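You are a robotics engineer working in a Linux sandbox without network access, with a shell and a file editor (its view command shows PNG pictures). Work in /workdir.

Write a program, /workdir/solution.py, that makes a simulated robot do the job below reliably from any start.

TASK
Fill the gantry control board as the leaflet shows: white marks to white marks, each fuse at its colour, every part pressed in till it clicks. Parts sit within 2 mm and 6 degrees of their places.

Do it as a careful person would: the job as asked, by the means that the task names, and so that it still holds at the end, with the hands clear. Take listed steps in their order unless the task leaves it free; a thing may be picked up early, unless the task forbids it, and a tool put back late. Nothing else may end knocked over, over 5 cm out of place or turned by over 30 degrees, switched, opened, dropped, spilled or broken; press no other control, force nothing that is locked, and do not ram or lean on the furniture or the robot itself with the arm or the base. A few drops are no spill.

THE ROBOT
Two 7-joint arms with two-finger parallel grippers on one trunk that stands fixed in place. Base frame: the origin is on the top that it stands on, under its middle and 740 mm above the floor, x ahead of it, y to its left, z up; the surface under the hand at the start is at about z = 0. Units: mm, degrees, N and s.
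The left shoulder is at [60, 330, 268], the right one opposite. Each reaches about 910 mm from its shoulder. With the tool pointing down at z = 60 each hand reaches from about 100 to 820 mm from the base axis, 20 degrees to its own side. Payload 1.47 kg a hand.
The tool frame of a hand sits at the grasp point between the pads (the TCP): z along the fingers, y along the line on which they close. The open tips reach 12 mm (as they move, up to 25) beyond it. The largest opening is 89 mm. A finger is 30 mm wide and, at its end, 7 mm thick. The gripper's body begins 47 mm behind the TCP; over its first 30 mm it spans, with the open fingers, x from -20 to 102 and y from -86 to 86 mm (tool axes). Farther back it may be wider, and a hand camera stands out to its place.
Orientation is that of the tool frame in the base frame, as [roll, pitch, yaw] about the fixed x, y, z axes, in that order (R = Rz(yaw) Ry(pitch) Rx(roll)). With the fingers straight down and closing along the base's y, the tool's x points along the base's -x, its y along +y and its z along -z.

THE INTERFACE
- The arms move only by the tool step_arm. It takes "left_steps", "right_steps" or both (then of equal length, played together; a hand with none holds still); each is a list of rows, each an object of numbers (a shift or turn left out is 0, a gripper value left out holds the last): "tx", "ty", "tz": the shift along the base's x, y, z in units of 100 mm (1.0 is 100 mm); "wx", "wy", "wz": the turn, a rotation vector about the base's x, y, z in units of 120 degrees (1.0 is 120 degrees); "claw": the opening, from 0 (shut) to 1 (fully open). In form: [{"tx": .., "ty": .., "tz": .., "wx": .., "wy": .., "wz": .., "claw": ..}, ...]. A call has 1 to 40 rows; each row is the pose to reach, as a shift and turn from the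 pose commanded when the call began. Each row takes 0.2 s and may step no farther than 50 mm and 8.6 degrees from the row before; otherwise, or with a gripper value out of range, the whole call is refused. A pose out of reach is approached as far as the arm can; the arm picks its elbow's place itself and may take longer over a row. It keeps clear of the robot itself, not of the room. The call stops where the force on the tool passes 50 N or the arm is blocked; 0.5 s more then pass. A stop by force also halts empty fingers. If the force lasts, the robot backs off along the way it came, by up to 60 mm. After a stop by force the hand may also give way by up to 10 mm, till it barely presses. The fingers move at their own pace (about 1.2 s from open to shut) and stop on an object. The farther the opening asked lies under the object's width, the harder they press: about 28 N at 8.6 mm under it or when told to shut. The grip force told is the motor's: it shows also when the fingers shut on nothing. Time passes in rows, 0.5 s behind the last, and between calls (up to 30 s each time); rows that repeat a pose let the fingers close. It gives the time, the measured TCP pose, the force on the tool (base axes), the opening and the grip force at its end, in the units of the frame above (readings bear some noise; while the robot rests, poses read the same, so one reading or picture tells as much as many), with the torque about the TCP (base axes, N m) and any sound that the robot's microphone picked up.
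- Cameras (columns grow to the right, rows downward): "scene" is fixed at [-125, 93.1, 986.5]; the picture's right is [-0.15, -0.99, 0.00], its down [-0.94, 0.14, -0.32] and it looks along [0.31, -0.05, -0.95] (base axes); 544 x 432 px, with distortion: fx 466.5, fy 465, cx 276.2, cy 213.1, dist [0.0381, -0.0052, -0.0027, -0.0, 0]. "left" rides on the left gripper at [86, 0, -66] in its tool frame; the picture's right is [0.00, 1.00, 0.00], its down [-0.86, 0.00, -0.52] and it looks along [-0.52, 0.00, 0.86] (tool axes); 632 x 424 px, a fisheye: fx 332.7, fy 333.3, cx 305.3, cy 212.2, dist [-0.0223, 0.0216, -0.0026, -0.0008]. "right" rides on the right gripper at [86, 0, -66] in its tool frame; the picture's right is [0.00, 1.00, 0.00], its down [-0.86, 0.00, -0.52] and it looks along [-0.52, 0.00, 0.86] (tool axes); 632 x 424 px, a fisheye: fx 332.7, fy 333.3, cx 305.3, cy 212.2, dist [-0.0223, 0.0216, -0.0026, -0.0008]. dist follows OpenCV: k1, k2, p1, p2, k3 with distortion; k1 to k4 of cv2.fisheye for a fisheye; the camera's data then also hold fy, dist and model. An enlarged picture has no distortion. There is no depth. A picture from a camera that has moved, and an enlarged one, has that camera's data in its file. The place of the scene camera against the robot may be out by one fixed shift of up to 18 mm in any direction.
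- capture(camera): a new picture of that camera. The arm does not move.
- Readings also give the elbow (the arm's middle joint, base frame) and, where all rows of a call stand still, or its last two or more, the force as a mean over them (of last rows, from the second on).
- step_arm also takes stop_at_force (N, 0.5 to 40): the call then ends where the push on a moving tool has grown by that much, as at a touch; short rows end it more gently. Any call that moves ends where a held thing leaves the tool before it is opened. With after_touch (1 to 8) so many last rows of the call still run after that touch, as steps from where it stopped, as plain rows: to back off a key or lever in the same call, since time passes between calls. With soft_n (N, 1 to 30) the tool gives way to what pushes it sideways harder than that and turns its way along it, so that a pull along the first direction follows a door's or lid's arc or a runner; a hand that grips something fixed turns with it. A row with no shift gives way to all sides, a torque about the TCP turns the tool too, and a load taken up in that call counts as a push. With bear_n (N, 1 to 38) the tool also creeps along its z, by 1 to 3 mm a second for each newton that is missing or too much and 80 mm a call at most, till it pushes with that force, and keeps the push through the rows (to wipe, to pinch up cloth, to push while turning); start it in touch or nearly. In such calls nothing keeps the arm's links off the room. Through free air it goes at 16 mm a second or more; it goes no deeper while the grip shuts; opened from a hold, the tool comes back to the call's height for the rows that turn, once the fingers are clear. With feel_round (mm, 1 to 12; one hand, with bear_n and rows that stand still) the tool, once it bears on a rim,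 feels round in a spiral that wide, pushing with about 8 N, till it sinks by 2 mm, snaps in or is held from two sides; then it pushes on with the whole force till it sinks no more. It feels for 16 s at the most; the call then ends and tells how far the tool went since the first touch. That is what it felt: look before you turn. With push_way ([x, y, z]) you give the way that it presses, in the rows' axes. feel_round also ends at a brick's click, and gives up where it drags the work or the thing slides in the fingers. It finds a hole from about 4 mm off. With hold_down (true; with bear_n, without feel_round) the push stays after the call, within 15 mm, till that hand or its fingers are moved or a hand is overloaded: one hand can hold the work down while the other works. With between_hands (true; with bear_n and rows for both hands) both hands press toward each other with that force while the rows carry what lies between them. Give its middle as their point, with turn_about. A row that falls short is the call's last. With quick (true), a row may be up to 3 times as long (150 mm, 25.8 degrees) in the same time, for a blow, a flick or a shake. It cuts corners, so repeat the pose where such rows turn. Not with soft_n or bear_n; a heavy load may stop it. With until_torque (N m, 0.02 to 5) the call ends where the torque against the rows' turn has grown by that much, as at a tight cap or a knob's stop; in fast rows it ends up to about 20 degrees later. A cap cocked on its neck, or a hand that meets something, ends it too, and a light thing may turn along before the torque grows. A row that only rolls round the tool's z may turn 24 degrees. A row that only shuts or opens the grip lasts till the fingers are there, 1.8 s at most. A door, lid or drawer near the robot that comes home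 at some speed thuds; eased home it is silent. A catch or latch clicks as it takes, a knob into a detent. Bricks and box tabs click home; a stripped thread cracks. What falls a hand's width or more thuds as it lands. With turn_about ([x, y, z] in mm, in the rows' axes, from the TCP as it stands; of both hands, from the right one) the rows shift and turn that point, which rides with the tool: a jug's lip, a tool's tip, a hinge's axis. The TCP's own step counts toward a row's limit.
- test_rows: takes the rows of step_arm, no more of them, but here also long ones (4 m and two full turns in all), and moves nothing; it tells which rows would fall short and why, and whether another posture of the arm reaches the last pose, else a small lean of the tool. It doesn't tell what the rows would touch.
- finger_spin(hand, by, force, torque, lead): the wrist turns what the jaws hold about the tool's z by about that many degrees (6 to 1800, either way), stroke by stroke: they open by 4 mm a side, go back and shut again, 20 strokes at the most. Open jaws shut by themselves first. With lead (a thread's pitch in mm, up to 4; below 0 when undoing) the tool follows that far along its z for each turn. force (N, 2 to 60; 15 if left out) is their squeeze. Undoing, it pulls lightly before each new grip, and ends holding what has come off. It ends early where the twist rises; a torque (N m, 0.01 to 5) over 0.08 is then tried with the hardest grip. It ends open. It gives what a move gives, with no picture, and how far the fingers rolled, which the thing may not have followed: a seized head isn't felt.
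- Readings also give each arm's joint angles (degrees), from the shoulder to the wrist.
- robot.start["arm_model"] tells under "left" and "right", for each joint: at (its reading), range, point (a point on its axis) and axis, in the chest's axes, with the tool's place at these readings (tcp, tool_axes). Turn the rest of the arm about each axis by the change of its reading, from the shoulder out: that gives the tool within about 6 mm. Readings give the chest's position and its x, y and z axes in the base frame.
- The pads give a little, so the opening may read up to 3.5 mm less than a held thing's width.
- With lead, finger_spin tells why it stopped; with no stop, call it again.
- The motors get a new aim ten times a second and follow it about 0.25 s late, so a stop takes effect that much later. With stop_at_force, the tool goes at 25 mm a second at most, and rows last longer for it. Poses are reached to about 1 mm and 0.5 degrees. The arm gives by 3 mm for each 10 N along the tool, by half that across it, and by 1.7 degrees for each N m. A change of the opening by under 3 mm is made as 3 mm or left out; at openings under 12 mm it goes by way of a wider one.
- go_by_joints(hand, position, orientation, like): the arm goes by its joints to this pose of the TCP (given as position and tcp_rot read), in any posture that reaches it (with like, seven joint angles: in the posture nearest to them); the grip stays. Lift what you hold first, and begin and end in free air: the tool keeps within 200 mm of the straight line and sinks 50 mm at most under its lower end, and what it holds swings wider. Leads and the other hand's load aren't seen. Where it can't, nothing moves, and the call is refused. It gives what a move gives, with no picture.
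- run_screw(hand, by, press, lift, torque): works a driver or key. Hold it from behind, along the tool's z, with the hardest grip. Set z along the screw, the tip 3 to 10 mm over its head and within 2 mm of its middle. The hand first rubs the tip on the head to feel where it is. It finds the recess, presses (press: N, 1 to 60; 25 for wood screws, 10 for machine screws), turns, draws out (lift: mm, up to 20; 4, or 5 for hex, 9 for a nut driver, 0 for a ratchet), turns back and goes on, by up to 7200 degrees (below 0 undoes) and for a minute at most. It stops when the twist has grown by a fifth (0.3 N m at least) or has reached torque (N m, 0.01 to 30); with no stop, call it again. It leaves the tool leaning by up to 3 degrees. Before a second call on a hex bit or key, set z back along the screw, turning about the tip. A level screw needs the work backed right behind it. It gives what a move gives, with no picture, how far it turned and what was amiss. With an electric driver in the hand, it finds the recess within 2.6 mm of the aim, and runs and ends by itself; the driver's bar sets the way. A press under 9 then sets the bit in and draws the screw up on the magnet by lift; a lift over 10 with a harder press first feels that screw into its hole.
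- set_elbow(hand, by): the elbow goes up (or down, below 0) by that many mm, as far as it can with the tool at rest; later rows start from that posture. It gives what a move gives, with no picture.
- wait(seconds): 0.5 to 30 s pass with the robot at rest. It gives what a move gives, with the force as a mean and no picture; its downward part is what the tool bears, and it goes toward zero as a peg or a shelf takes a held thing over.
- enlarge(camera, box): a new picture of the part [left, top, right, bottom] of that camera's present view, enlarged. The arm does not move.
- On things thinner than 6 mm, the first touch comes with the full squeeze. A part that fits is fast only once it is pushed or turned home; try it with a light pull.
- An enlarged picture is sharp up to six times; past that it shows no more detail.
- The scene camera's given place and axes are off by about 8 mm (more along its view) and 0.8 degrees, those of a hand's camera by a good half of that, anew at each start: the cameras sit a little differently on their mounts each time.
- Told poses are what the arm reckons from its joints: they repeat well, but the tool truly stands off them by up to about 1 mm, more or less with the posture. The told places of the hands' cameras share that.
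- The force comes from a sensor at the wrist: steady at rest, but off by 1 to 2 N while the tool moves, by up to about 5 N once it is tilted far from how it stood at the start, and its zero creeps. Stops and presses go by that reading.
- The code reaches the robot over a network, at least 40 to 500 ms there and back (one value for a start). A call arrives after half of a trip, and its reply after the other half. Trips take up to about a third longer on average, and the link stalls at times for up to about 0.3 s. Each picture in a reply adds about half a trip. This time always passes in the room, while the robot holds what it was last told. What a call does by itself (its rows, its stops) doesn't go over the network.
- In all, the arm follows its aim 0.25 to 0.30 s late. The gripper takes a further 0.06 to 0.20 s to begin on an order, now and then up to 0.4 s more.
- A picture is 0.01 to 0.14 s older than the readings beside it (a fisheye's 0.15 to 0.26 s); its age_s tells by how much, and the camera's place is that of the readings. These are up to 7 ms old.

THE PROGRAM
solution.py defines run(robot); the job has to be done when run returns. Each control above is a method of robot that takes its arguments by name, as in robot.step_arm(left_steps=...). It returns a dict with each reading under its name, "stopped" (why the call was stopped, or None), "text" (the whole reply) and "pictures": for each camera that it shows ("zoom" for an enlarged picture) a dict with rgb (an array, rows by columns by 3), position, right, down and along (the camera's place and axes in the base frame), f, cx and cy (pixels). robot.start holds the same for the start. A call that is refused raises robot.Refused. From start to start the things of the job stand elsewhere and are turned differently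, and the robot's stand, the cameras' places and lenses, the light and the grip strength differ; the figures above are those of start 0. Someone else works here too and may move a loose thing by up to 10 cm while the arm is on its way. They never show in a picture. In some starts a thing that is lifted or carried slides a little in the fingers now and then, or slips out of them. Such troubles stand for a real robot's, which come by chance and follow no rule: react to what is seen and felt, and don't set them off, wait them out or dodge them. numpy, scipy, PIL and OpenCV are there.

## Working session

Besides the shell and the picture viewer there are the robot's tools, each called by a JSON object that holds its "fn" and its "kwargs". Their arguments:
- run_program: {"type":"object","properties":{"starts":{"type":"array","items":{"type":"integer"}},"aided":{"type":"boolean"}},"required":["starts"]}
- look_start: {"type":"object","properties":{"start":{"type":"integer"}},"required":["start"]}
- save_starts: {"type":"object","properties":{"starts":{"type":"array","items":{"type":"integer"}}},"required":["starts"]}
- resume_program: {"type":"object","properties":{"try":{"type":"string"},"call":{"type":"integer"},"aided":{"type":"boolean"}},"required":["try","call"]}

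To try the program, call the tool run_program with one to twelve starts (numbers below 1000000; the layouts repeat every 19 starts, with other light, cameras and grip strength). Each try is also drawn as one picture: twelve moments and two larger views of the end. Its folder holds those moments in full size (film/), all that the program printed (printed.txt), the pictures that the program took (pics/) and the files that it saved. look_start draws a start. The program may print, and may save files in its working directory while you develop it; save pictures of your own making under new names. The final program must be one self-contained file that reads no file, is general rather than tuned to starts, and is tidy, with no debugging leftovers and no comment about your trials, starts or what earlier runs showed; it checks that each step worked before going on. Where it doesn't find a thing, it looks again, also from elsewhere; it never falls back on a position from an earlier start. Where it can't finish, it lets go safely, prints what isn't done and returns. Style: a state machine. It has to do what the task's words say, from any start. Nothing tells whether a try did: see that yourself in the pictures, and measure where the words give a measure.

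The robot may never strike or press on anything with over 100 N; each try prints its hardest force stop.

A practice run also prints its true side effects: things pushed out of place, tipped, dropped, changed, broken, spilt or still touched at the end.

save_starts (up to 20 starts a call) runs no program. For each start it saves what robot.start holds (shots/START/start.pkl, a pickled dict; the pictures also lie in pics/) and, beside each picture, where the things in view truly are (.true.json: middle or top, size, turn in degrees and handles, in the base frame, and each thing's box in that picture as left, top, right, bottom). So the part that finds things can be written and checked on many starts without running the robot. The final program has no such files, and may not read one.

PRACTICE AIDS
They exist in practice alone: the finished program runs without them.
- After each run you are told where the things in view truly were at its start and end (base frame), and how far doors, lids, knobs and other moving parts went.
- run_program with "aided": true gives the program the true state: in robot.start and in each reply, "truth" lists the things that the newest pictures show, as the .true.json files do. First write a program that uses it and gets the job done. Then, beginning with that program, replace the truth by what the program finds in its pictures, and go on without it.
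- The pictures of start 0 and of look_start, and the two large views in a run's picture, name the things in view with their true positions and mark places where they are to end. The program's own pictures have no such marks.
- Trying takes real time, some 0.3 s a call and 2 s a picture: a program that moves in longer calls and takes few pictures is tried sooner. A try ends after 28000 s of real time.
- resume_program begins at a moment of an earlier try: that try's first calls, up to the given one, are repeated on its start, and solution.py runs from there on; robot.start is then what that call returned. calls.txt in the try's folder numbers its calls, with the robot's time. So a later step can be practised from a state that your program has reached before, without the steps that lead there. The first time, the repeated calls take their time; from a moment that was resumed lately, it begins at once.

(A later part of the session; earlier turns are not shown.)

```bash
cd /workdir; ls; ls src dev runs; wc -l src/*.py; cat src/a_geometry.py src/b_shape.py src/c_kit.py
```

```text
__pycache__
dev
pics
runs
shots
solution.py
src
start0
viz
dev:
__pycache__
ba0.py
build.sh
fb.py
fitdims.py
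fp.py
h.py
kin0.py
lib.py
mont.py
spy.py
t_flat.py
t_ik.py
t_parts.py
t_parts2.py
t_self.py
t_self2.py
tab.py
x_self.py
x_survey.py

runs:
002_start1
003_start4
004_start4
005_start4
006_start4
007_start4
008_start11
009_start11
010_start12
010_start13
011_start13
012_start13
013_start11
013_start15
013_start18
013_start2
013_start6
013_start8
014_start11
014_start6

src:
a_geometry.py
b_shape.py
c_kit.py
d_vision.py
e_body.py
f_rig.py
g_bench.py
h_finding.py
i_scout.py
  105 src/a_geometry.py
  169 src/b_shape.py
  165 src/c_kit.py
  141 src/d_vision.py
  123 src/e_body.py
  126 src/f_rig.py
  205 src/g_bench.py
  261 src/h_finding.py
  128 src/i_scout.py
 1423 total
"""Fill the gantry control board as its leaflet shows.

Parts are found by colour and measured by fitting their shapes to the edges in
the hand cameras' pictures. A part that lies on its side is passed from hand to
hand, so that every part goes into its socket from straight above. Lengths are
in mm, angles in degrees unless a name says otherwise, poses are 4 x 4 matrices.
"""
import itertools
import warnings
from dataclasses import dataclass, field

import cv2
import numpy as np
from scipy.optimize import least_squares
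from scipy.spatial.transform import Rotation

X, Y, Z = np.eye(3)


# ---------------------------------------------------------------- geometry

def unit(v):
    v = np.asarray(v, float)
    return v / np.maximum(np.linalg.norm(v, axis=-1, keepdims=True), 1e-12)


def norm(v):
    return float(np.linalg.norm(v))


def frame(rotation=None, position=(0, 0, 0)):
    pose = np.eye(4)
    if rotation is not None:
        pose[:3, :3] = rotation
    pose[:3, 3] = position
    return pose


def shift(x=0.0, y=0.0, z=0.0):
    return frame(None, (x, y, z))


def turn(axis, degrees):
    return frame(cv2.Rodrigues(unit(axis) * np.radians(degrees))[0])


def axes(x, z, position=(0, 0, 0)):
    """The pose with this z axis and its x axis as near to x as can be."""
    z = unit(z)
    y = unit(np.cross(z, x))
    return frame(np.column_stack([np.cross(y, z), y, z]), position)


def inverse(pose):
    return frame(pose[:3, :3].T, -pose[:3, :3].T @ pose[:3, 3])


def apply(pose, points):
    return np.asarray(points, float) @ pose[:3, :3].T + pose[:3, 3]


def squared_up(matrix):
    left, _, right = np.linalg.svd(matrix)
    return left @ right


def twist(step):
    """A pose from three shifts and a rotation vector in degrees."""
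    return frame(cv2.Rodrigues(np.radians(step[3:6]))[0], step[:3])


def untwist(pose):
    return np.r_[pose[:3, 3], Rotation.from_matrix(pose[:3, :3]).as_rotvec(degrees=True)]


def gap(a, b):
    """How far two poses are apart, in mm and in degrees."""
    step = untwist(inverse(a) @ b)
    return norm(step[:3]), norm(step[3:])


def moved(pose, by):
    """The pose shifted along the base's axes."""
    return frame(None, by) @ pose


def placed(pose, position):
    return frame(pose[:3, :3], position)


def heading(v):
    return float(np.degrees(np.arctan2(v[1], v[0])))


def level(degrees):
    return np.array([np.cos(np.radians(degrees)), np.sin(np.radians(degrees)), 0.0])


def lean(v):
    """The angle between a direction and straight up."""
    return float(np.degrees(np.arccos(np.clip(unit(v)[2], -1, 1))))


def wrap(degrees):
    return (degrees + 180.0) % 360.0 - 180.0


# ------------------------------------------------------------------ shapes

SHARP, SMOOTH, PAINT, BRIGHT, DARK = range(5)

# Colours as they show beside a table top of even grey.
PALETTE = {'table': (120, 120, 120), 'white': (215, 210, 195), 'metal': (180, 176, 168), 'pins': (120, 112, 90),
           'black': (50, 50, 48), 'navy': (45, 58, 125), 'shadow': (14, 24, 56), 'purple': (88, 45, 115),
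           'green': (55, 135, 70), 'laminate': (35, 95, 55), 'brown': (105, 64, 38), 'pink': (210, 135, 150),
           'yellow': (205, 170, 45), 'blue': (50, 100, 185), 'red': (190, 45, 42), 'print': (95, 94, 90)}


def about(width, middle=0.0):
    return middle - width / 2, middle + width / 2


def block(x, y, z):
    """A box as one row: its middle, its half sizes and its nine axis figures."""
    spans = np.array([x, y, z], float)
    return np.r_[spans.mean(1), np.ptp(spans, axis=1) / 2, np.eye(3).ravel()]


def posed(pose, boxes):
    boxes = np.atleast_2d(boxes)
    return np.c_[apply(pose, boxes[:, :3]), boxes[:, 3:6], (pose[:3, :3] @ boxes[:, 6:].reshape(-1, 3, 3)).reshape(-1, 9)]


def box_gaps(first, second):
    """The distance, at least, between each pair of boxes; below 0 where they overlap."""
    a, b = first[:, 6:].reshape(-1, 1, 3, 3), second[:, 6:].reshape(1, -1, 3, 3)
    half_a, half_b = first[:, None, 3:6], second[None, :, 3:6]
    rotation = a.transpose(0, 1, 3, 2) @ b
    size = np.abs(rotation)
    offset = ((second[None, :, :3] - first[:, None, :3])[..., None, :] @ a)[..., 0, :]
    along_a = np.abs(offset) - half_a - (size * half_b[..., None, :]).sum(-1)
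    along_b = np.abs((offset[..., None] * rotation).sum(-2)) - half_b - (size * half_a[..., None]).sum(-2)
    p, q = [1, 2, 0], [2, 0, 1]
    across = (np.abs(offset[..., q, None] * rotation[..., p, :] - offset[..., p, None] * rotation[..., q, :])
              - half_a[..., p, None] * size[..., q, :] - half_a[..., q, None] * size[..., p, :]
              - half_b[..., None, p] * size[..., q] - half_b[..., None, q] * size[..., p])
    length = np.sqrt(np.maximum(1 - rotation ** 2, 1e-9))
    across = np.where(length > 0.05, across / length, -np.inf).max((-1, -2))
    apart = [np.where(g.max(-1) > 0, np.linalg.norm(np.maximum(g, 0), axis=-1), g.max(-1)) for g in (along_a, along_b)]
    return np.maximum(np.maximum(*apart), across)


def point_gaps(points, boxes):
    """The distance of each point from each box."""
    local = ((points[:, None] - boxes[None, :, :3])[..., None, :] @ boxes[:, 6:].reshape(-1, 3, 3))[..., 0, :]
    return np.linalg.norm(np.maximum(np.abs(local) - boxes[:, 3:6], 0), axis=-1)


class Shape:
    """Convex solids with flat marks on them, and sample points along their edges."""

    def __init__(self):
        self.lines, self.faces, self.solids, self.corners = [], [], [], []

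    def prism(self, colour, outline, bottom, top, radius=0.0, smooth=False, foot=True):
        """An upright solid on a counter-clockwise outline. Its edges are rounded
        by radius; the upright ones of a smooth solid show only in its silhouette."""
        outline = np.asarray(outline, float)
        low = np.c_[outline, np.full(len(outline), bottom)]
        high = np.c_[outline, np.full(len(outline), top)]
        walls = unit(np.cross(np.roll(low, -1, 0) - low, Z))
        faces = [(high, Z, colour), (low, -Z, colour)]
        for i, wall in enumerate(walls):
            j = (i + 1) % len(walls)
            self.lines.append((high[i], high[j], wall, Z, radius, SHARP))
            self.lines.append((low[i], high[i], wall, walls[i - 1], 0.0 if smooth else radius,
                               SMOOTH if smooth else SHARP))
            if foot:
                self.lines.append((low[i], low[j], wall, -Z, radius, SHARP))
            faces.append((np.array([low[i], low[j], high[j], high[i]]), wall, colour))
        self.faces.append(faces)
        self.solids.append((np.vstack([walls, Z, -Z]), np.r_[(walls * low).sum(1), top, -bottom] - 0.45 * radius))
        self.corners.append(np.vstack([low, high]))
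        return self

    def box(self, colour, x, y, z, **options):
        return self.prism(colour, [(x[0], y[0]), (x[1], y[0]), (x[1], y[1]), (x[0], y[1])], *z, **options)

    def cylinder(self, colour, size, z, at=(0, 0), sides=24, **options):
        outline = [size / 2 * level(a)[:2] + at for a in np.arange(sides) * 360 / sides]
        return self.prism(colour, outline, *z, smooth=True, **options)

    def patch(self, colour, corners, normal, outlined=(0, 1, 2, 3)):
        """A flat mark on a face of the solid that was added last."""
        corners = np.asarray(corners, float)
        kind = {'white': BRIGHT, 'black': DARK, 'shadow': DARK}.get(colour, PAINT)
        for i in outlined:
            a, b = corners[i], corners[(i + 1) % len(corners)]
            out = unit(np.cross(b - a, normal))
            self.lines.append((a, b, normal, out * np.sign(out @ (a - corners.mean(0))), 0.0, kind))
        self.faces[-1].append((corners, normal, colour))
        return self

    def mark(self, colour, x, y, z, facing=1, **options):
        """A rectangular mark; one of x, y and z is a number, the others are spans."""
        spans = [x, y, z]
        flat = next(i for i in range(3) if np.isscalar(spans[i]))
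        a, b = (i for i in range(3) if i != flat)
        corners = np.full((4, 3), float(spans[flat]))
        corners[:, a] = np.array(spans[a])[[0, 1, 1, 0]]
        corners[:, b] = np.array(spans[b])[[0, 0, 1, 1]]
        return self.patch(colour, corners, facing * np.eye(3)[flat], **options)

    def finish(self, spacing=1.0):
        """Lay out the sample points and the tables that the other methods use."""
        a, b, first, second, radius, kind = (np.array(column) for column in zip(*self.lines))
        count = np.maximum(1, (np.linalg.norm(b - a, axis=1) / spacing - 0.7).astype(int))
        self.line = np.repeat(np.arange(len(a)), count)
        self.share = np.concatenate([(np.arange(n) + 1.0) / (n + 1) for n in count])
        self.points = a[self.line] + (b - a)[self.line] * self.share[:, None]
        self.tangent = unit(b - a)[self.line]
        self.first, self.second = first[self.line], second[self.line]
        self.radius, self.kind = radius[self.line], kind[self.line]
        self.normals = np.vstack([normals for normals, _ in self.solids])
        self.offsets = np.concatenate([offsets for _, offsets in self.solids])
        self.starts = np.cumsum([0] + [len(offsets) for _, offsets in self.solids[:-1]])
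        self.boxes = np.array([block(*zip(c.min(0), c.max(0))) for c in self.corners])
        self.hull = np.vstack(self.corners)
        self.low, self.high = self.hull.min(0), self.hull.max(0)
        self.middle, self.span = (self.low + self.high) / 2, norm(self.high - self.low) / 2
        faces = [(solid, *face) for solid, faces in enumerate(self.faces) for face in faces]
        self.face_solid = np.array([face[0] for face in faces])
        self.face_corners = np.vstack([face[1] for face in faces])
        self.face_starts = np.cumsum([0] + [len(face[1]) for face in faces])
        self.face_normals = np.array([face[2] for face in faces])
        self.face_colours = np.array([PALETTE[face[3]] for face in faces], float)
        return self

    def hides(self, points, eye):
        """Which of these points the solids hide from an eye (all in the shape's frame)."""
        rays = eye - points
        distance = np.linalg.norm(rays, axis=1, keepdims=True)
        depth = (self.offsets - 0.05 - points @ self.normals.T).astype(np.float32)
        slope = (rays / distance @ self.normals.T).astype(np.float32)
        slope[np.abs(slope) < 1e-6] = 1e-6
        reach = depth / slope
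        enter = np.maximum.reduceat(np.where(slope < 0, reach, 0), self.starts, axis=1)
        leave = np.minimum.reduceat(np.where(slope > 0, reach, np.inf), self.starts, axis=1)
        return (np.maximum(enter, 0) + 0.1 < np.minimum(leave, distance)).any(1)

    def edges_from(self, eye):
        """The edge samples that show from an eye: their numbers, places and weights."""
        rays = unit(eye - self.points)
        first, second = (self.first * rays).sum(1), (self.second * rays).sum(1)
        outline = (first > 0) != (second > 0)
        crease = (first > 0.1) & (second > 0.1) & (self.kind == SHARP)
        index = np.flatnonzero(np.where(self.kind >= PAINT, first > 0.2, outline | crease))
        corner = (self.first + self.second)[index]
        side = unit(np.cross(self.tangent[index], rays[index]))
        side *= np.sign((side * corner).sum(1))[:, None]
        side[crease[index]] = unit(corner[crease[index]])
        points = self.points[index] + self.radius[index, None] * (side - corner)
        weight = np.where(crease[index], np.where(self.radius[index] > 0, 0.15, 0.5), 1.0)
        free = ~self.hides(points, eye)
        return index[free], points[free], weight[free]

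    def paint(self, canvas, pixels, eye, values):
        """Draw the faces that turn toward an eye (in the shape's frame), given their corners' pixels."""
        pixels = np.round(16 * np.clip(pixels, -3000, 3000)).astype(np.int32)
        front = ((eye - self.face_corners[self.face_starts[:-1]]) * self.face_normals).sum(1) > 0
        order = np.argsort(-np.abs(eye[2] - self.boxes[self.face_solid, 2]), kind='stable')
        for i in order[front[order]]:
            cv2.fillConvexPoly(canvas, pixels[self.face_starts[i]:self.face_starts[i + 1]], values[i], cv2.LINE_8, 4)
        return canvas


# ----------------------------------------------------------------- the kit
# A part's frame has its origin where it bears on its socket and, once it is
# seated, the board's axes. The board's frame lies on the table under its middle.

@dataclass(frozen=True)
class Hold:
    """Two opposite faces to grip: the axis across them, how far apart they are,
    their middle and their half sizes. A spare hold only serves to move the part."""
    axis: int
    width: float
    middle: tuple
    half: tuple
    spare: bool = False


@dataclass(eq=False)
class Kind:
    name: str
    shape: Shape
    colour: str
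    holds: list
    rests: list
    grip_depth: float
    turns: tuple = (0,)
    round: bool = False


def processor_kind():
    shape = Shape().box('navy', about(50), about(22.1), (2.5, 4)).mark('white', (-24.35, -20.85), about(11.8), 4)
    for y in (-7.65, 7.65):
        shape.mark('pins', about(39), about(1, y), 4, outlined=())
    shape.box('metal', about(26, -1), about(12), (4, 12.9), radius=0.5)
    shape.box('metal', (18.4, 24.7), about(7.7), (4, 7.6), radius=0.8)
    for y in (-7.65, 7.65):
        shape.box('pins', about(39), about(0.7, y), (-6, 0))
    holds = [Hold(1, 12, (-1, 0, 8.5), (13, 0, 4.4)), Hold(0, 26, (-1, 0, 10.5), (0, 6, 2.4), True),
             Hold(1, 22.1, (0, 0, 2), (25, 0, 2), True)]
    return Kind('processor', shape.finish(), 'navy', holds, [Z], 7.5)


def driver_kind():
    shape = Shape().box('purple', about(23), about(20.2), (2.45, 4)).mark('white', (-10.7, -7.4), about(11.7), 4)
    for y in (-7.6, 7.6):
        shape.mark('pins', about(18.9), about(1, y), 4, outlined=())
    shape.box('blue', about(13.8, 1.5), about(12.25), (4, 16.8))
    for y in (np.arange(4) - 1.5) * 2.77:
        shape.mark('shadow', about(13.8, 1.5), about(1.6, y), 16.8, outlined=(0, 2))
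        for side in (-1, 1):
            shape.mark('shadow', 1.5 + 6.9 * side, about(1.6, y), (7, 16.8), side, outlined=())
    for y in (-7.6, 7.6):
        shape.box('pins', about(18.9), about(0.7, y), (-6, 0))
    holds = [Hold(1, 12.25, (1.5, 0, 10.4), (6.9, 0, 6.4)), Hold(0, 13.8, (1.5, 0, 10.4), (0, 6.1, 6.4)),
             Hold(1, 20.2, (0, 0, 2), (11.5, 0, 2), True), Hold(0, 23, (0, 0, 2), (0, 10, 2), True)]
    return Kind('driver', shape.finish(0.8), 'purple', holds, [Z], 11.0)


def terminal_kind():
    shape = Shape().box('green', about(13), about(22), (0, 15.9), radius=0.7)
    shape.mark('white', (-5.87, -3.73), about(19.2), 15.9).mark('white', -6.5, about(19.2), (10.6, 15), -1)
    for y in (np.arange(4) - 1.5) * 5.08:
        shape.mark('black', (3.04, 5.6), about(3.75, y), 15.9).mark('black', 6.5, about(3.75, y), (4, 11.05))
        shape.patch('white', [1.72 * level(a) + (-1.5, y, 15.9) for a in range(0, 360, 45)], Z, outlined=range(8))
    shape.prism('green', [(-3.3, -9), (1, -9), (3.5, -6.5), (3.5, 6.5), (1, 9), (-3.3, 9)], -8, 0)
    holds = [Hold(1, 22, (0, 0, 8), (6.5, 0, 8)), Hold(0, 13, (0, 0, 8), (0, 11, 8))]
    return Kind('terminal block', shape.finish(0.8), 'green', holds, [Z, X, -X], 11.0)


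def capacitor_kind():
    shape = Shape().cylinder('brown', 18, (0, 31.3), sides=36, radius=0.3)
    stripe = [9.05 * level(a) for a in np.linspace(-90 - STRIPE, -90 + STRIPE, 5)]
    for i, (a, b) in enumerate(zip(stripe, stripe[1:])):
        shape.patch('white', [a + 0.3 * Z, b + 0.3 * Z, b + 31 * Z, a + 31 * Z], unit(a + b),
                    outlined={0: (3,), 3: (1,)}.get(i, ()))
    shape.patch('metal', [7.5 * level(a) + 31.3 * Z for a in range(0, 360, 30)], Z, outlined=())
    shape.cylinder('metal', 2.4, (-7.3, 0), (0, 3.95), sides=8).cylinder('metal', 1.4, (-7.3, 0), (0, -3.95), sides=8)
    holds = [Hold(1, 18, (0, 0, 15.6), (3, 0, 15.6))]
    rests = [level(a) for a in range(0, 360, 45)]
    return Kind('capacitor', shape.finish(0.8), 'brown', holds, rests, 12.0, round=True)


def fuse_kind(colour):
    shape = Shape().box(colour, about(19), about(5.4), (0, 12.9), radius=0.5)
    for x in (-4.75, 4.75):
        shape.box('metal', about(5.4, x), about(0.7), (-6.95, 0))
    holds = [Hold(0, 19, (0, 0, 6.5), (0, 2.7, 6.4)), Hold(1, 5.4, (0, 0, 6.5), (9.5, 0, 6.4), True),
             Hold(2, 19.85, (0, 0, 3), (7.5, 2.7, 0), True)]
    return Kind(colour + ' fuse', shape.finish(0.6), colour, holds, [Y], 8.0, turns=(0, 180))


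def relay_kind():
    shape = Shape().box('black', about(27), about(27), (0, 25), radius=1.2).mark('white', (-11.9, -8.1), about(20.2), 25)
    shape.mark('print', (0, 4), about(20), 25, outlined=())
    for y in (-8.45, 8.45):
        shape.box('pins', about(6.3), about(0.8, y), (-10, 0))
    shape.box('pins', about(0.8, 8.45), about(6.3), (-10, 0)).box('pins', about(6.3, -8.5), about(0.8), (-10, 0))
    holds = [Hold(1, 27, (0, 0, 12.5), (13.5, 0, 12.5)), Hold(0, 27, (0, 0, 12.5), (0, 13.5, 12.5))]
    return Kind('relay', shape.finish(), 'black', holds, [Z], 15.0)


STRIPE = 22.0
PROCESSOR, DRIVER, TERMINAL, CAPACITOR, RELAY = (
    make() for make in (processor_kind, driver_kind, terminal_kind, capacitor_kind, relay_kind))
YELLOW_FUSE, BLUE_FUSE, RED_FUSE = (fuse_kind(colour) for colour in ('yellow', 'blue', 'red'))
KINDS = [PROCESSOR, DRIVER, TERMINAL, CAPACITOR, YELLOW_FUSE, BLUE_FUSE, RED_FUSE, RELAY]
BOARD_TOP = 10.4


@dataclass(eq=False)
class Socket:
    name: str
    kind: Kind
    place: tuple
    size: tuple
    colour: str
    mark: tuple

    @property
    def seat(self):
        return shift(*self.place, BOARD_TOP + self.size[2])


# In the order of the leaflet's steps. A mark is its colour, offset and size.
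SOCKETS = [
    Socket('PROCESSOR', PROCESSOR, (22, -98), (46, 21, 8), 'black', ('white', (-27.6, 0), (3.55, 21.2))),
    *(Socket('DRIVER ' + name, DRIVER, (6, y), (25, 21, 8), 'black', ('white', (-17, 0), (3.55, 21.2)))
      for name, y in zip('XYZ', (85, 37, -11))),
    *(Socket('MOTOR ' + name, TERMINAL, (56, y), (13, 24, 10), 'green', ('white', (-11, 0), (3.55, 21.2)))
      for name, y in zip('XYZ', (85, 37, -11))),
    Socket('2200 uF', CAPACITOR, (32, -54), (20.8, 20.8, 9), 'white', ('white', (0, -15), (14.4, 3.2))),
    *(Socket(name, kind, (-50, y), (22, 9, 8.6), 'black', (kind.colour, (-16.2, 0), (4.5, 14.2)))
      for name, kind, y in (('20 A', YELLOW_FUSE, -74), ('15 A', BLUE_FUSE, -44), ('10 A', RED_FUSE, -14))),
    *(Socket('RELAY ' + name, RELAY, (-48, y), (30, 30, 12), 'white', ('white', (-19.6, 0), (3.55, 21.2)))
      for name, y in zip('AB', (88, 36))),
]


def board_shape(spacing):
    shape = Shape().box('laminate', about(160), about(240), (BOARD_TOP - 1.6, BOARD_TOP + 0.25), foot=False)
    for socket in SOCKETS:
        colour, offset, size = socket.mark
        shape.mark(colour, *(about(s, p + o) for s, p, o in zip(size, socket.place, offset)), BOARD_TOP + 0.25)
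    for socket in SOCKETS:
        (x, y), height = socket.place, (BOARD_TOP, BOARD_TOP + socket.size[2])
        if socket.kind.round:
            shape.cylinder(socket.colour, socket.size[0], height, (x, y), foot=False)
        else:
            shape.box(socket.colour, about(socket.size[0], x), about(socket.size[1], y), height, foot=False)
    return shape.finish(spacing)


BOARD, COARSE_BOARD = board_shape(1.2), board_shape(3.0)
BOARD_BOXES = np.vstack([BOARD.boxes[1:], block(about(160), about(240), (0, BOARD_TOP + 1.5)),
                         block(about(166), about(251), (0, 3.5)),
                         *(block(about(7, x), about(7, y), (0, 7)) for x in (-44, 44) for y in (-122.5, 122.5)),
                         *(block(about(6, x), about(6, y), (0, BOARD_TOP + 3)) for x in (-75, 75) for y in (-115, 115))])
HOLDER = Shape().box('pink', about(96), about(132), (0, 16), radius=0.6).finish(3.0)

# The leaflet's frame lies under the middle of its lower edge; the card leans back along x.
CARD_LEAN, CARD_SIZE = 30.0, (306.0, 420.0)
CARD_IN_LEAFLET = turn(Y, CARD_LEAN - 90)
CARD = Shape().box('white', (0, CARD_SIZE[0]), about(CARD_SIZE[1]), (-2, 0)).finish(6.0)
LEAFLET_BOXES = np.vstack([posed(CARD_IN_LEAFLET, block((0, CARD_SIZE[0]), about(CARD_SIZE[1] + 4), (-90, 3))),
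                           block((60, 195), about(CARD_SIZE[1] + 4), (0, 80))])
```

```bash
cd /workdir; cat src/d_vision.py src/e_body.py src/f_rig.py
```

```text
# ------------------------------------------------------------------ vision

class View:
    """An undistorted picture with its camera's pose in the base frame."""

    def __init__(self, picture, camera, blockers=()):
        self.rgb = picture['rgb']
        self.f, self.centre = picture['f'], np.array([picture['cx'], picture['cy']])
        self.camera = camera
        self.blockers = list(blockers)
        self.size = np.array(self.rgb.shape[1::-1])
        self.smooth = cv2.GaussianBlur(self.rgb.astype(np.float32), (0, 0), 0.8)

    @property
    def eye(self):
        return self.camera[:3, 3]

    def project(self, points):
        local = apply(inverse(self.camera), points)
        return self.f * local[..., :2] / np.maximum(local[..., 2:], 1e-3) + self.centre

    def rays(self, pixels):
        flat = (np.asarray(pixels, float) - self.centre) / self.f
        return np.concatenate([flat, np.ones_like(flat[..., :1])], -1) @ self.camera[:3, :3].T

    def at_height(self, pixels, z):
        rays = self.rays(pixels)
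        return self.eye + rays * (z - self.eye[2]) / np.minimum(rays[..., 2:], -1e-3)

    def scale(self, point):
        """Pixels for each mm at this point."""
        return self.f / max(apply(inverse(self.camera), point)[2], 1.0)

    def shows(self, points, margin=3):
        """Which points lie in the picture with nothing known in front of them."""
        pixels = self.project(points)
        seen = ((pixels > margin) & (pixels < self.size - 1 - margin)).all(1)
        for shape, pose in self.blockers:
            if seen.any():
                back = inverse(pose)
                seen[seen] = ~shape.hides(apply(back, points[seen]), apply(back, self.eye))
        return seen

    def sample(self, image, pixels):
        return cv2.remap(image, pixels.astype(np.float32), None, cv2.INTER_LINEAR,
                         borderMode=cv2.BORDER_REPLICATE)


def told_camera(picture):
    rotation = np.column_stack([picture['right'], picture['down'], picture['along']])
    return frame(squared_up(rotation), picture['position'])


class Edges:
    """A shape's edge samples in one view, each with the picture's edges that cross its normal."""

    def __init__(self, view, shape, pose, reach):
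        index, points, weight = shape.edges_from(apply(inverse(pose), view.eye))
        seen = view.shows(apply(pose, points))
        self.view, self.index, self.points, self.weight = view, index[seen], points[seen], weight[seen]
        self.scale = view.scale(apply(pose, self.points.mean(0) if seen.any() else shape.middle))
        if not seen.any():
            return
        world = apply(pose, self.points)
        self.pixels = view.project(world)
        along = unit(view.project(world + 0.1 * shape.tangent[self.index] @ pose[:3, :3].T) - self.pixels)
        self.normal = along[:, ::-1] * (1, -1)
        outward = view.project(world + 0.1 * shape.second[self.index] @ pose[:3, :3].T) - self.pixels
        self.normal *= np.where((self.normal * outward).sum(1) < 0, -1, 1)[:, None]
        half = int(np.ceil(reach * self.scale)) + 3
        steps = np.arange(-half, half + 1)
        line = self.pixels[:, None] + steps[:, None] * self.normal[:, None]
        profile = sum(view.sample(view.smooth, line + aside * along[:, None]) for aside in (-1.5, 0, 1.5)) / 3
        slope = (profile[:, 2:] - profile[:, :-2]) / 2
        strength = np.linalg.norm(slope, axis=2)
        kind, rising = shape.kind[self.index, None], slope.sum(2) > 0
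        wrong_way = ((kind == BRIGHT) & rising) | ((kind == DARK) & ~rising)
        before, here, after = strength[:, :-2], strength[:, 1:-1], strength[:, 2:]
        peak = (here > before) & (here >= after) & (here > 2.0) & ~wrong_way[:, 1:-1]
        self.offsets = steps[2:-2] + 0.5 * (before - after) / np.minimum(before - 2 * here + after, -1e-6)
        relative = here / np.maximum((here * peak).max(1, keepdims=True), 1e-6)
        self.quality = peak * np.minimum(here / 6.0, 1.0) * np.minimum(0.25 + 1.5 * relative, 1.0)

    def match(self, pose, width):
        """For each sample at this pose: how far off its best edge lies (mm), and that match's worth."""
        now = ((self.view.project(apply(pose, self.points)) - self.pixels) * self.normal).sum(1)
        error = (self.offsets - now[:, None]) / self.scale
        worth = self.quality / (1 + (error / max(width, 0.6 / self.scale)) ** 2) ** 2
        best = (np.arange(len(error)), worth.argmax(1))
        return error[best], worth[best]

    def slopes(self, pose):
        """How each sample moves along its normal (mm) with a twist of the shape in its own frame."""
        to_camera = inverse(self.view.camera) @ pose
        local = apply(to_camera, self.points)
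        pull = np.c_[self.normal, -(self.normal * local[:, :2]).sum(1) / local[:, 2]]
        pull = (pull * self.view.f / local[:, 2:] / self.scale) @ to_camera[:3, :3]
        return np.c_[pull, np.radians(np.cross(self.points, pull))]


@dataclass
class Fit:
    pose: np.ndarray
    support: float
    information: np.ndarray
    count: int


def fit_edges(views, shape, pose, stiffness, reaches=(2.5, 1.2, 0.5), anchor=None):
    """Move a shape till its edges lie on those of the pictures. The stiffness
    (6 x 6, in the shape's frame) ties it to the anchor, by default its first pose."""
    anchor = pose if anchor is None else anchor
    information, support, count = np.zeros((6, 6)), 0.0, 0
    for reach in reaches:
        found = [edges for edges in (Edges(view, shape, pose, reach) for view in views) if len(edges.index)]
        count = sum(len(edges.index) for edges in found)
        if count < 12:
            return Fit(pose, 0.0, information, count)
        for width in reach * np.array([0.8, 0.55, 0.4, 0.3]):
            information, push = np.zeros((6, 6)), np.zeros(6)
            for edges in found:
                error, worth = edges.match(pose, width)
                slopes = edges.slopes(pose)
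                weighted = slopes.T * (worth * edges.weight / (0.1 + 0.6 * width) ** 2)
                information += weighted @ slopes
                push += weighted @ error
            astray = untwist(inverse(anchor) @ pose)
            pose = pose @ twist(np.linalg.solve(information + stiffness, push - stiffness @ astray))
        support = (sum(edges.match(pose, 0.45)[1] @ edges.weight for edges in found)
                   / sum(edges.weight.sum() for edges in found))
    return Fit(pose, support, information, count)


def spring(shifts, turns, pose=None):
    """The stiffness that allows these shifts (mm) and turns (degrees), given along
    the axes of a frame in which the shape has this pose."""
    stiffness = np.diag(1.0 / np.r_[np.broadcast_to(shifts, 3), np.broadcast_to(turns, 3)] ** 2)
    both = np.kron(np.eye(2), np.eye(3) if pose is None else pose[:3, :3])
    return both.T @ stiffness @ both


# ------------------------------------------------------- the robot's body

HANDS = ('left', 'right')
OTHER = {'left': 'right', 'right': 'left'}
SIDE = {'left': 1.0, 'right': -1.0}
FULL_OPENING = 89.0
PAD_HALF_WIDTH, FINGER_THICKNESS = 15.0, 7.0
CAMERA_IN_TOOL = frame(np.column_stack([Y, unit((-0.855, 0, -0.519)), unit((-0.519, 0, 0.855))]), (86, 0, -66))
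MAST = np.array([block((-110, 44), about(80), (0, 45)), block((-110, 48), about(48), (0, 100)),
                 block((-200, 0), about(48), (0, 1100))])
TABLE = block((-300, 900), about(2000), (-100, 0))[None]


def tip_reach(opening):
    """How far the fingertips stand beyond the TCP."""
    return 25.1 - 50 + np.sqrt(50 ** 2 - ((opening - 22) / 2) ** 2)


def finger_boxes(narrow, wide):
    """The room that the fingers take between two openings, in the tool's frame."""
    tip, inner, outer = tip_reach(np.clip(22, narrow, wide)), narrow / 2, wide / 2
    spans = [(about(2 * PAD_HALF_WIDTH), FINGER_THICKNESS, (tip - 41, tip)), (about(17), 12.5, (tip - 36, tip - 4.5))]
    return np.array([block(x, (side * inner, side * (outer + thickness)), z)
                     for x, thickness, z in spans for side in (1, -1)])


def palm_boxes(opening):
    """The gripper above its fingers, with the camera and the wrist, in the tool's frame."""
    return np.array([block(about(28), about(opening + 36), (-48, tip_reach(opening) - 34)),
                     block(about(18), about(104 + 0.8 * opening), (-88, -24)),
                     block((-26, 33), about(104), (-100, -44)), block((-37, 37), about(104), (-150, -100)),
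                     block((-58, -26), about(42), (-120, -75)), block((72, 110), about(46), (-100, -55)),
                     block((30, 85), about(14), (-128, -85))])


def finger_shape(opening):
    """What the fingers hide from a camera."""
    shape = Shape()
    for box in np.vstack([finger_boxes(opening, opening), palm_boxes(opening)[1:3]]):
        shape.box('black', *zip(box[:3] - box[3:6] - 0.4, box[:3] + box[3:6] + 0.4))
    return shape.finish(1000.0)


class Arm:
    """The kinematics of one arm, and balls that stand for its links."""

    # Each ball: the joints before it, its place when all joints read 0 (from the
    # arm's foot, y toward the robot's middle) and its radius.
    BALLS = ([(0, (0, 0, z), 73 if z < 60 else 66) for z in (10, 45, 85, 125, 160, 195)]
             + [(1, (0, y, z), 66) for y, z in ((0, 230), (-5, 270), (35, 268))]
             + [(2, (0, 72, z), 56) for z in (262, 305, 350, 395)] + [(2, (0, 15, 430), 56)]
             + [(3, (10, 0, 495), 52), (3, (52, 0, 561), 58), (4, (45, 55, 561), 50), (4, (45, -55, 561), 50)]
             + [(4, (-25, 0, z), 48) for z in (640, 690, 740)]
             + [(5, (-25, 0, 790), 48), (5, (-25, 0, 845), 58), (5, (-25, 35, 900), 48), (5, (-25, -35, 900), 48)]
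             + [(6, (-101, 0, z), 46) for z in (880, 920, 960, 1000)])

    def __init__(self, hand, start):
        model, chest = start['arm_model'][hand], np.array(start['chest position'])
        self.limits = np.array(model['range'], float)
        self.points, self.axes = np.array(model['point']) + chest, unit(model['axis'])
        links = self.links(-np.array(model['at']))
        self.tool = links[7] @ frame(squared_up(np.array(model['tool_axes']).T), np.array(model['tcp']) + chest)
        self.points = np.array([apply(link, point) for link, point in zip(links, self.points)])
        self.axes = np.array([link[:3, :3] @ axis for link, axis in zip(links, self.axes)])
        self.foot, self.side = self.points[0] * (1, 1, 0), SIDE[hand]
        self.ball_links = np.array([ball[0] for ball in self.BALLS])
        self.ball_places = np.array([ball[1] for ball in self.BALLS]) * (1, -self.side, 1) + self.foot
        self.radii = np.array([ball[2] for ball in self.BALLS], float)

    def links(self, joints):
        links = [np.eye(4)]
        for point, axis, angle in zip(self.points, self.axes, np.radians(joints)):
            rotation = cv2.Rodrigues(axis * angle)[0]
            links.append(links[-1] @ frame(rotation, point - rotation @ point))
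        return np.array(links)

    def pose(self, joints):
        return self.links(joints)[7] @ self.tool

    def balls(self, joints):
        links = self.links(joints)[self.ball_links]
        return (links[:, :3, :3] @ self.ball_places[..., None])[..., 0] + links[:, :3, 3]

    def solve(self, pose, near=None):
        """Joint angles for a tool pose, well inside their limits, or None. Without
        angles to stay near, the elbow is up and the wrist as straight as it can be."""
        if near is not None:
            return self.settle(pose, np.array(near, float), False)
        wrist = pose[:3, 3] - 220 * pose[:3, 2] - self.foot
        far = norm(wrist[:2])
        joints = np.array([-self.side * heading(wrist), (far - 330) / 8, 0, np.clip(215 - far / 4.5, 60, 170), 0, 50, 0])
        flange = self.links(joints)[4][:3, :3].T @ pose[:3, 2]
        options = []
        for roll, bend in itertools.product(range(-120, 121, 30), range(-20, 141, 20)):
            trial = np.r_[0, 0, 0, 0, roll, bend]
            direction = turn(self.axes[4], roll)[:3, :3] @ turn(self.axes[5], bend)[:3, :3] @ self.tool[:3, 2]
            options.append((direction @ flange - abs(roll) / 3000, trial[4], trial[5]))
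        joints[4:6] = max(options)[1:]
        rest = self.pose(joints)[:3, :3].T @ pose[:3, 0]
        joints[6] = heading(rest) * np.sign(self.axes[6] @ self.tool[:3, 2])
        return self.settle(pose, joints, True)

    def settle(self, pose, joints, straighten):
        ease = np.array([1, 1, 0.5, 1, 0.8, 1, 1])
        for count in range(40):
            links = self.links(joints)
            now = links[7] @ self.tool
            error = np.r_[(pose - now)[:3, 3] / 300, cv2.Rodrigues(pose[:3, :3] @ now[:3, :3].T)[0].ravel()]
            shaping = straighten and count < 8
            if norm(error) < 1e-3 and not shaping:
                inside = (joints > self.limits[:, 0] + (6, 4, 6, 8, 6, 4, 8)) & (joints < self.limits[:, 1] - (6, 4, 6, 3, 6, 4, 8))
                return joints if inside.all() else None
            spin = (links[:7, :3, :3] @ self.axes[..., None])[..., 0]
            pivots = (links[:7, :3, :3] @ self.points[..., None])[..., 0] + links[:7, :3, 3]
            slopes = np.c_[np.cross(spin, now[:3, 3] - pivots) / 300, spin].T * ease
            wish = -np.radians(joints) * (0, 0, 0.8, 0, 0.05, 0, 0) * shaping
            step = wish + slopes.T @ np.linalg.solve(slopes @ slopes.T + 1e-4 * np.eye(6), error - slopes @ wish)
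            joints = joints + np.degrees(ease * step * min(1.0, 0.5 / max(np.abs(step).max(), 1e-9)))
            if straighten:
                joints[[0, 2, 4, 6]] = wrap(joints[[0, 2, 4, 6]])
        return None


# ------------------------------------------------------------ the controls

class Trouble(Exception):
    """A step did not work as planned."""


def pose_arguments(pose):
    with warnings.catch_warnings():
        warnings.simplefilter('ignore')
        angles = Rotation.from_matrix(pose[:3, :3]).as_euler('xyz', degrees=True)
    return {'position': pose[:3, 3].tolist(), 'orientation': angles.tolist()}


class Rig:
    """The robot's controls and cameras in terms of poses, and what it last reported."""

    def __init__(self, robot):
        self.robot, self.reading = robot, dict(robot.start)
        self.arms = {hand: Arm(hand, robot.start) for hand in HANDS}
        self.lenses = {hand: robot.start['pictures'][hand] for hand in HANDS}
        self.aim = {hand: self.tool(hand) for hand in HANDS}
        self.mount = {hand: inverse(self.tool(hand)) @ told_camera(self.lenses[hand]) for hand in HANDS}
        self.correction = {hand: np.eye(4) for hand in HANDS}
        self.at_rest, self.clicks = True, 0

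    def tool(self, hand):
        rotation = Rotation.from_euler('xyz', self.reading[hand + '_tcp_rot'], degrees=True)
        return frame(rotation.as_matrix(), self.reading[hand + '_position'])

    def camera(self, hand):
        return self.tool(hand) @ self.mount[hand] @ self.correction[hand]

    def joints(self, hand):
        return np.array(self.reading[hand + '_joint angles'], float)

    def opening(self, hand):
        return float(self.reading[hand + '_gripper_width'])

    def force(self, hand):
        return np.array(self.reading[hand + '_ft_force'], float)

    def call(self, control, **arguments):
        try:
            reply = getattr(self.robot, control)(**arguments)
        except self.robot.Refused as refusal:
            raise Trouble(f'{control} was refused: {refusal}') from None
        self.reading.update(reply)
        self.clicks += 'click' in reply['text']
        return reply

    def rest(self):
        if not self.at_rest:
            self.call('wait', seconds=0.5)
            self.at_rest = True

    def rows(self, hand, pose, pace):
        """The rows of a straight way from the commanded pose, of at most pace mm each."""
        start = self.aim[hand]
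        way = untwist(frame(pose[:3, :3] @ start[:3, :3].T, (pose - start)[:3, 3]))
        count = int(np.clip(np.ceil(max(norm(way[:3]) / pace, norm(way[3:]) / 6)), 1, 36))
        scaled = way / np.repeat((100, 120), 3)
        return [dict(zip(('tx', 'ty', 'tz', 'wx', 'wy', 'wz'), (scaled * (i + 1) / count).tolist()))
                for i in range(count)]

    def step(self, hand, rows, pose=None, **options):
        """Play rows that end at this pose. Tells why they were stopped, if they were."""
        stopped = self.call('step_arm', **{hand + '_steps': rows}, **options)['stopped']
        self.at_rest = False
        self.aim[hand] = self.tool(hand) if stopped or pose is None else pose
        return stopped

    def glide(self, hand, pose, pace=30.0):
        """Go straight to a pose through free air."""
        stopped = self.step(hand, self.rows(hand, pose, pace), pose)
        self.check_arrival(hand, pose, stopped)

    def feel(self, hand, pose, force=4.0, pace=4.0):
        """Go straight to a pose, but stop at a touch. Tells whether there was one."""
        stopped = self.step(hand, self.rows(hand, pose, pace), pose, stop_at_force=force)
        if not stopped:
            self.check_arrival(hand, pose, None)
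        return bool(stopped)

    def swing(self, hand, pose, joints):
        """Go to a pose by the joints."""
        stopped = self.call('go_by_joints', hand=hand, like=joints.tolist(), **pose_arguments(pose))['stopped']
        self.at_rest, self.aim[hand] = False, pose
        self.check_arrival(hand, pose, stopped)

    def check_arrival(self, hand, pose, stopped):
        distance, angle = gap(self.tool(hand), pose)
        if stopped or distance > 3.0 or angle > 2.0:
            self.aim[hand] = self.tool(hand)
            raise Trouble(f'the {hand} hand did not arrive: {stopped or f"{distance:.0f} mm off"}')

    def reaches(self, hand, pose):
        """Whether the robot can go straight to this pose without meeting itself."""
        reply = self.robot.test_rows(**{hand + '_steps': self.rows(hand, pose, 15.0)})
        return 'every row is in reach' in reply['text']

    def grip(self, hand, opening):
        """Open or shut the fingers, and tell how far apart they end."""
        row = {'claw': float(np.clip(opening / FULL_OPENING, 0, 1))}
        self.step(hand, [row, row], self.aim[hand])
        return self.opening(hand)

    def pixel(self, hand, point):
        """Where a point shows in a hand's fisheye picture."""
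        lens, local = self.lenses[hand], apply(inverse(self.camera(hand)), point)
        angle = np.arctan2(norm(local[:2]), local[2])
        bent = angle * (1 + np.asarray(lens['dist']) @ angle ** np.arange(2, 9, 2))
        return bent * unit(local[:2]) * (lens['f'], lens['fy']) + (lens['cx'], lens['cy'])

    def look(self, hand, point, radius):
        """An enlarged picture of what lies within a radius of a point."""
        self.rest()
        lens = self.lenses[hand]
        size = np.array(lens['rgb'].shape[1::-1])
        half = np.minimum(lens['f'] * np.arctan2(radius, norm(point - self.camera(hand)[:3, 3])), size / 2)
        middle = np.clip(self.pixel(hand, point), half, size - half)
        box = np.r_[middle - half, middle + half].round().astype(int).tolist()
        picture = self.call('enlarge', camera=hand, box=box)['pictures']['zoom']
        fingers = (finger_shape(self.opening(hand)), self.tool(hand))
        return View(picture, told_camera(picture) @ self.correction[hand], [fingers])
```

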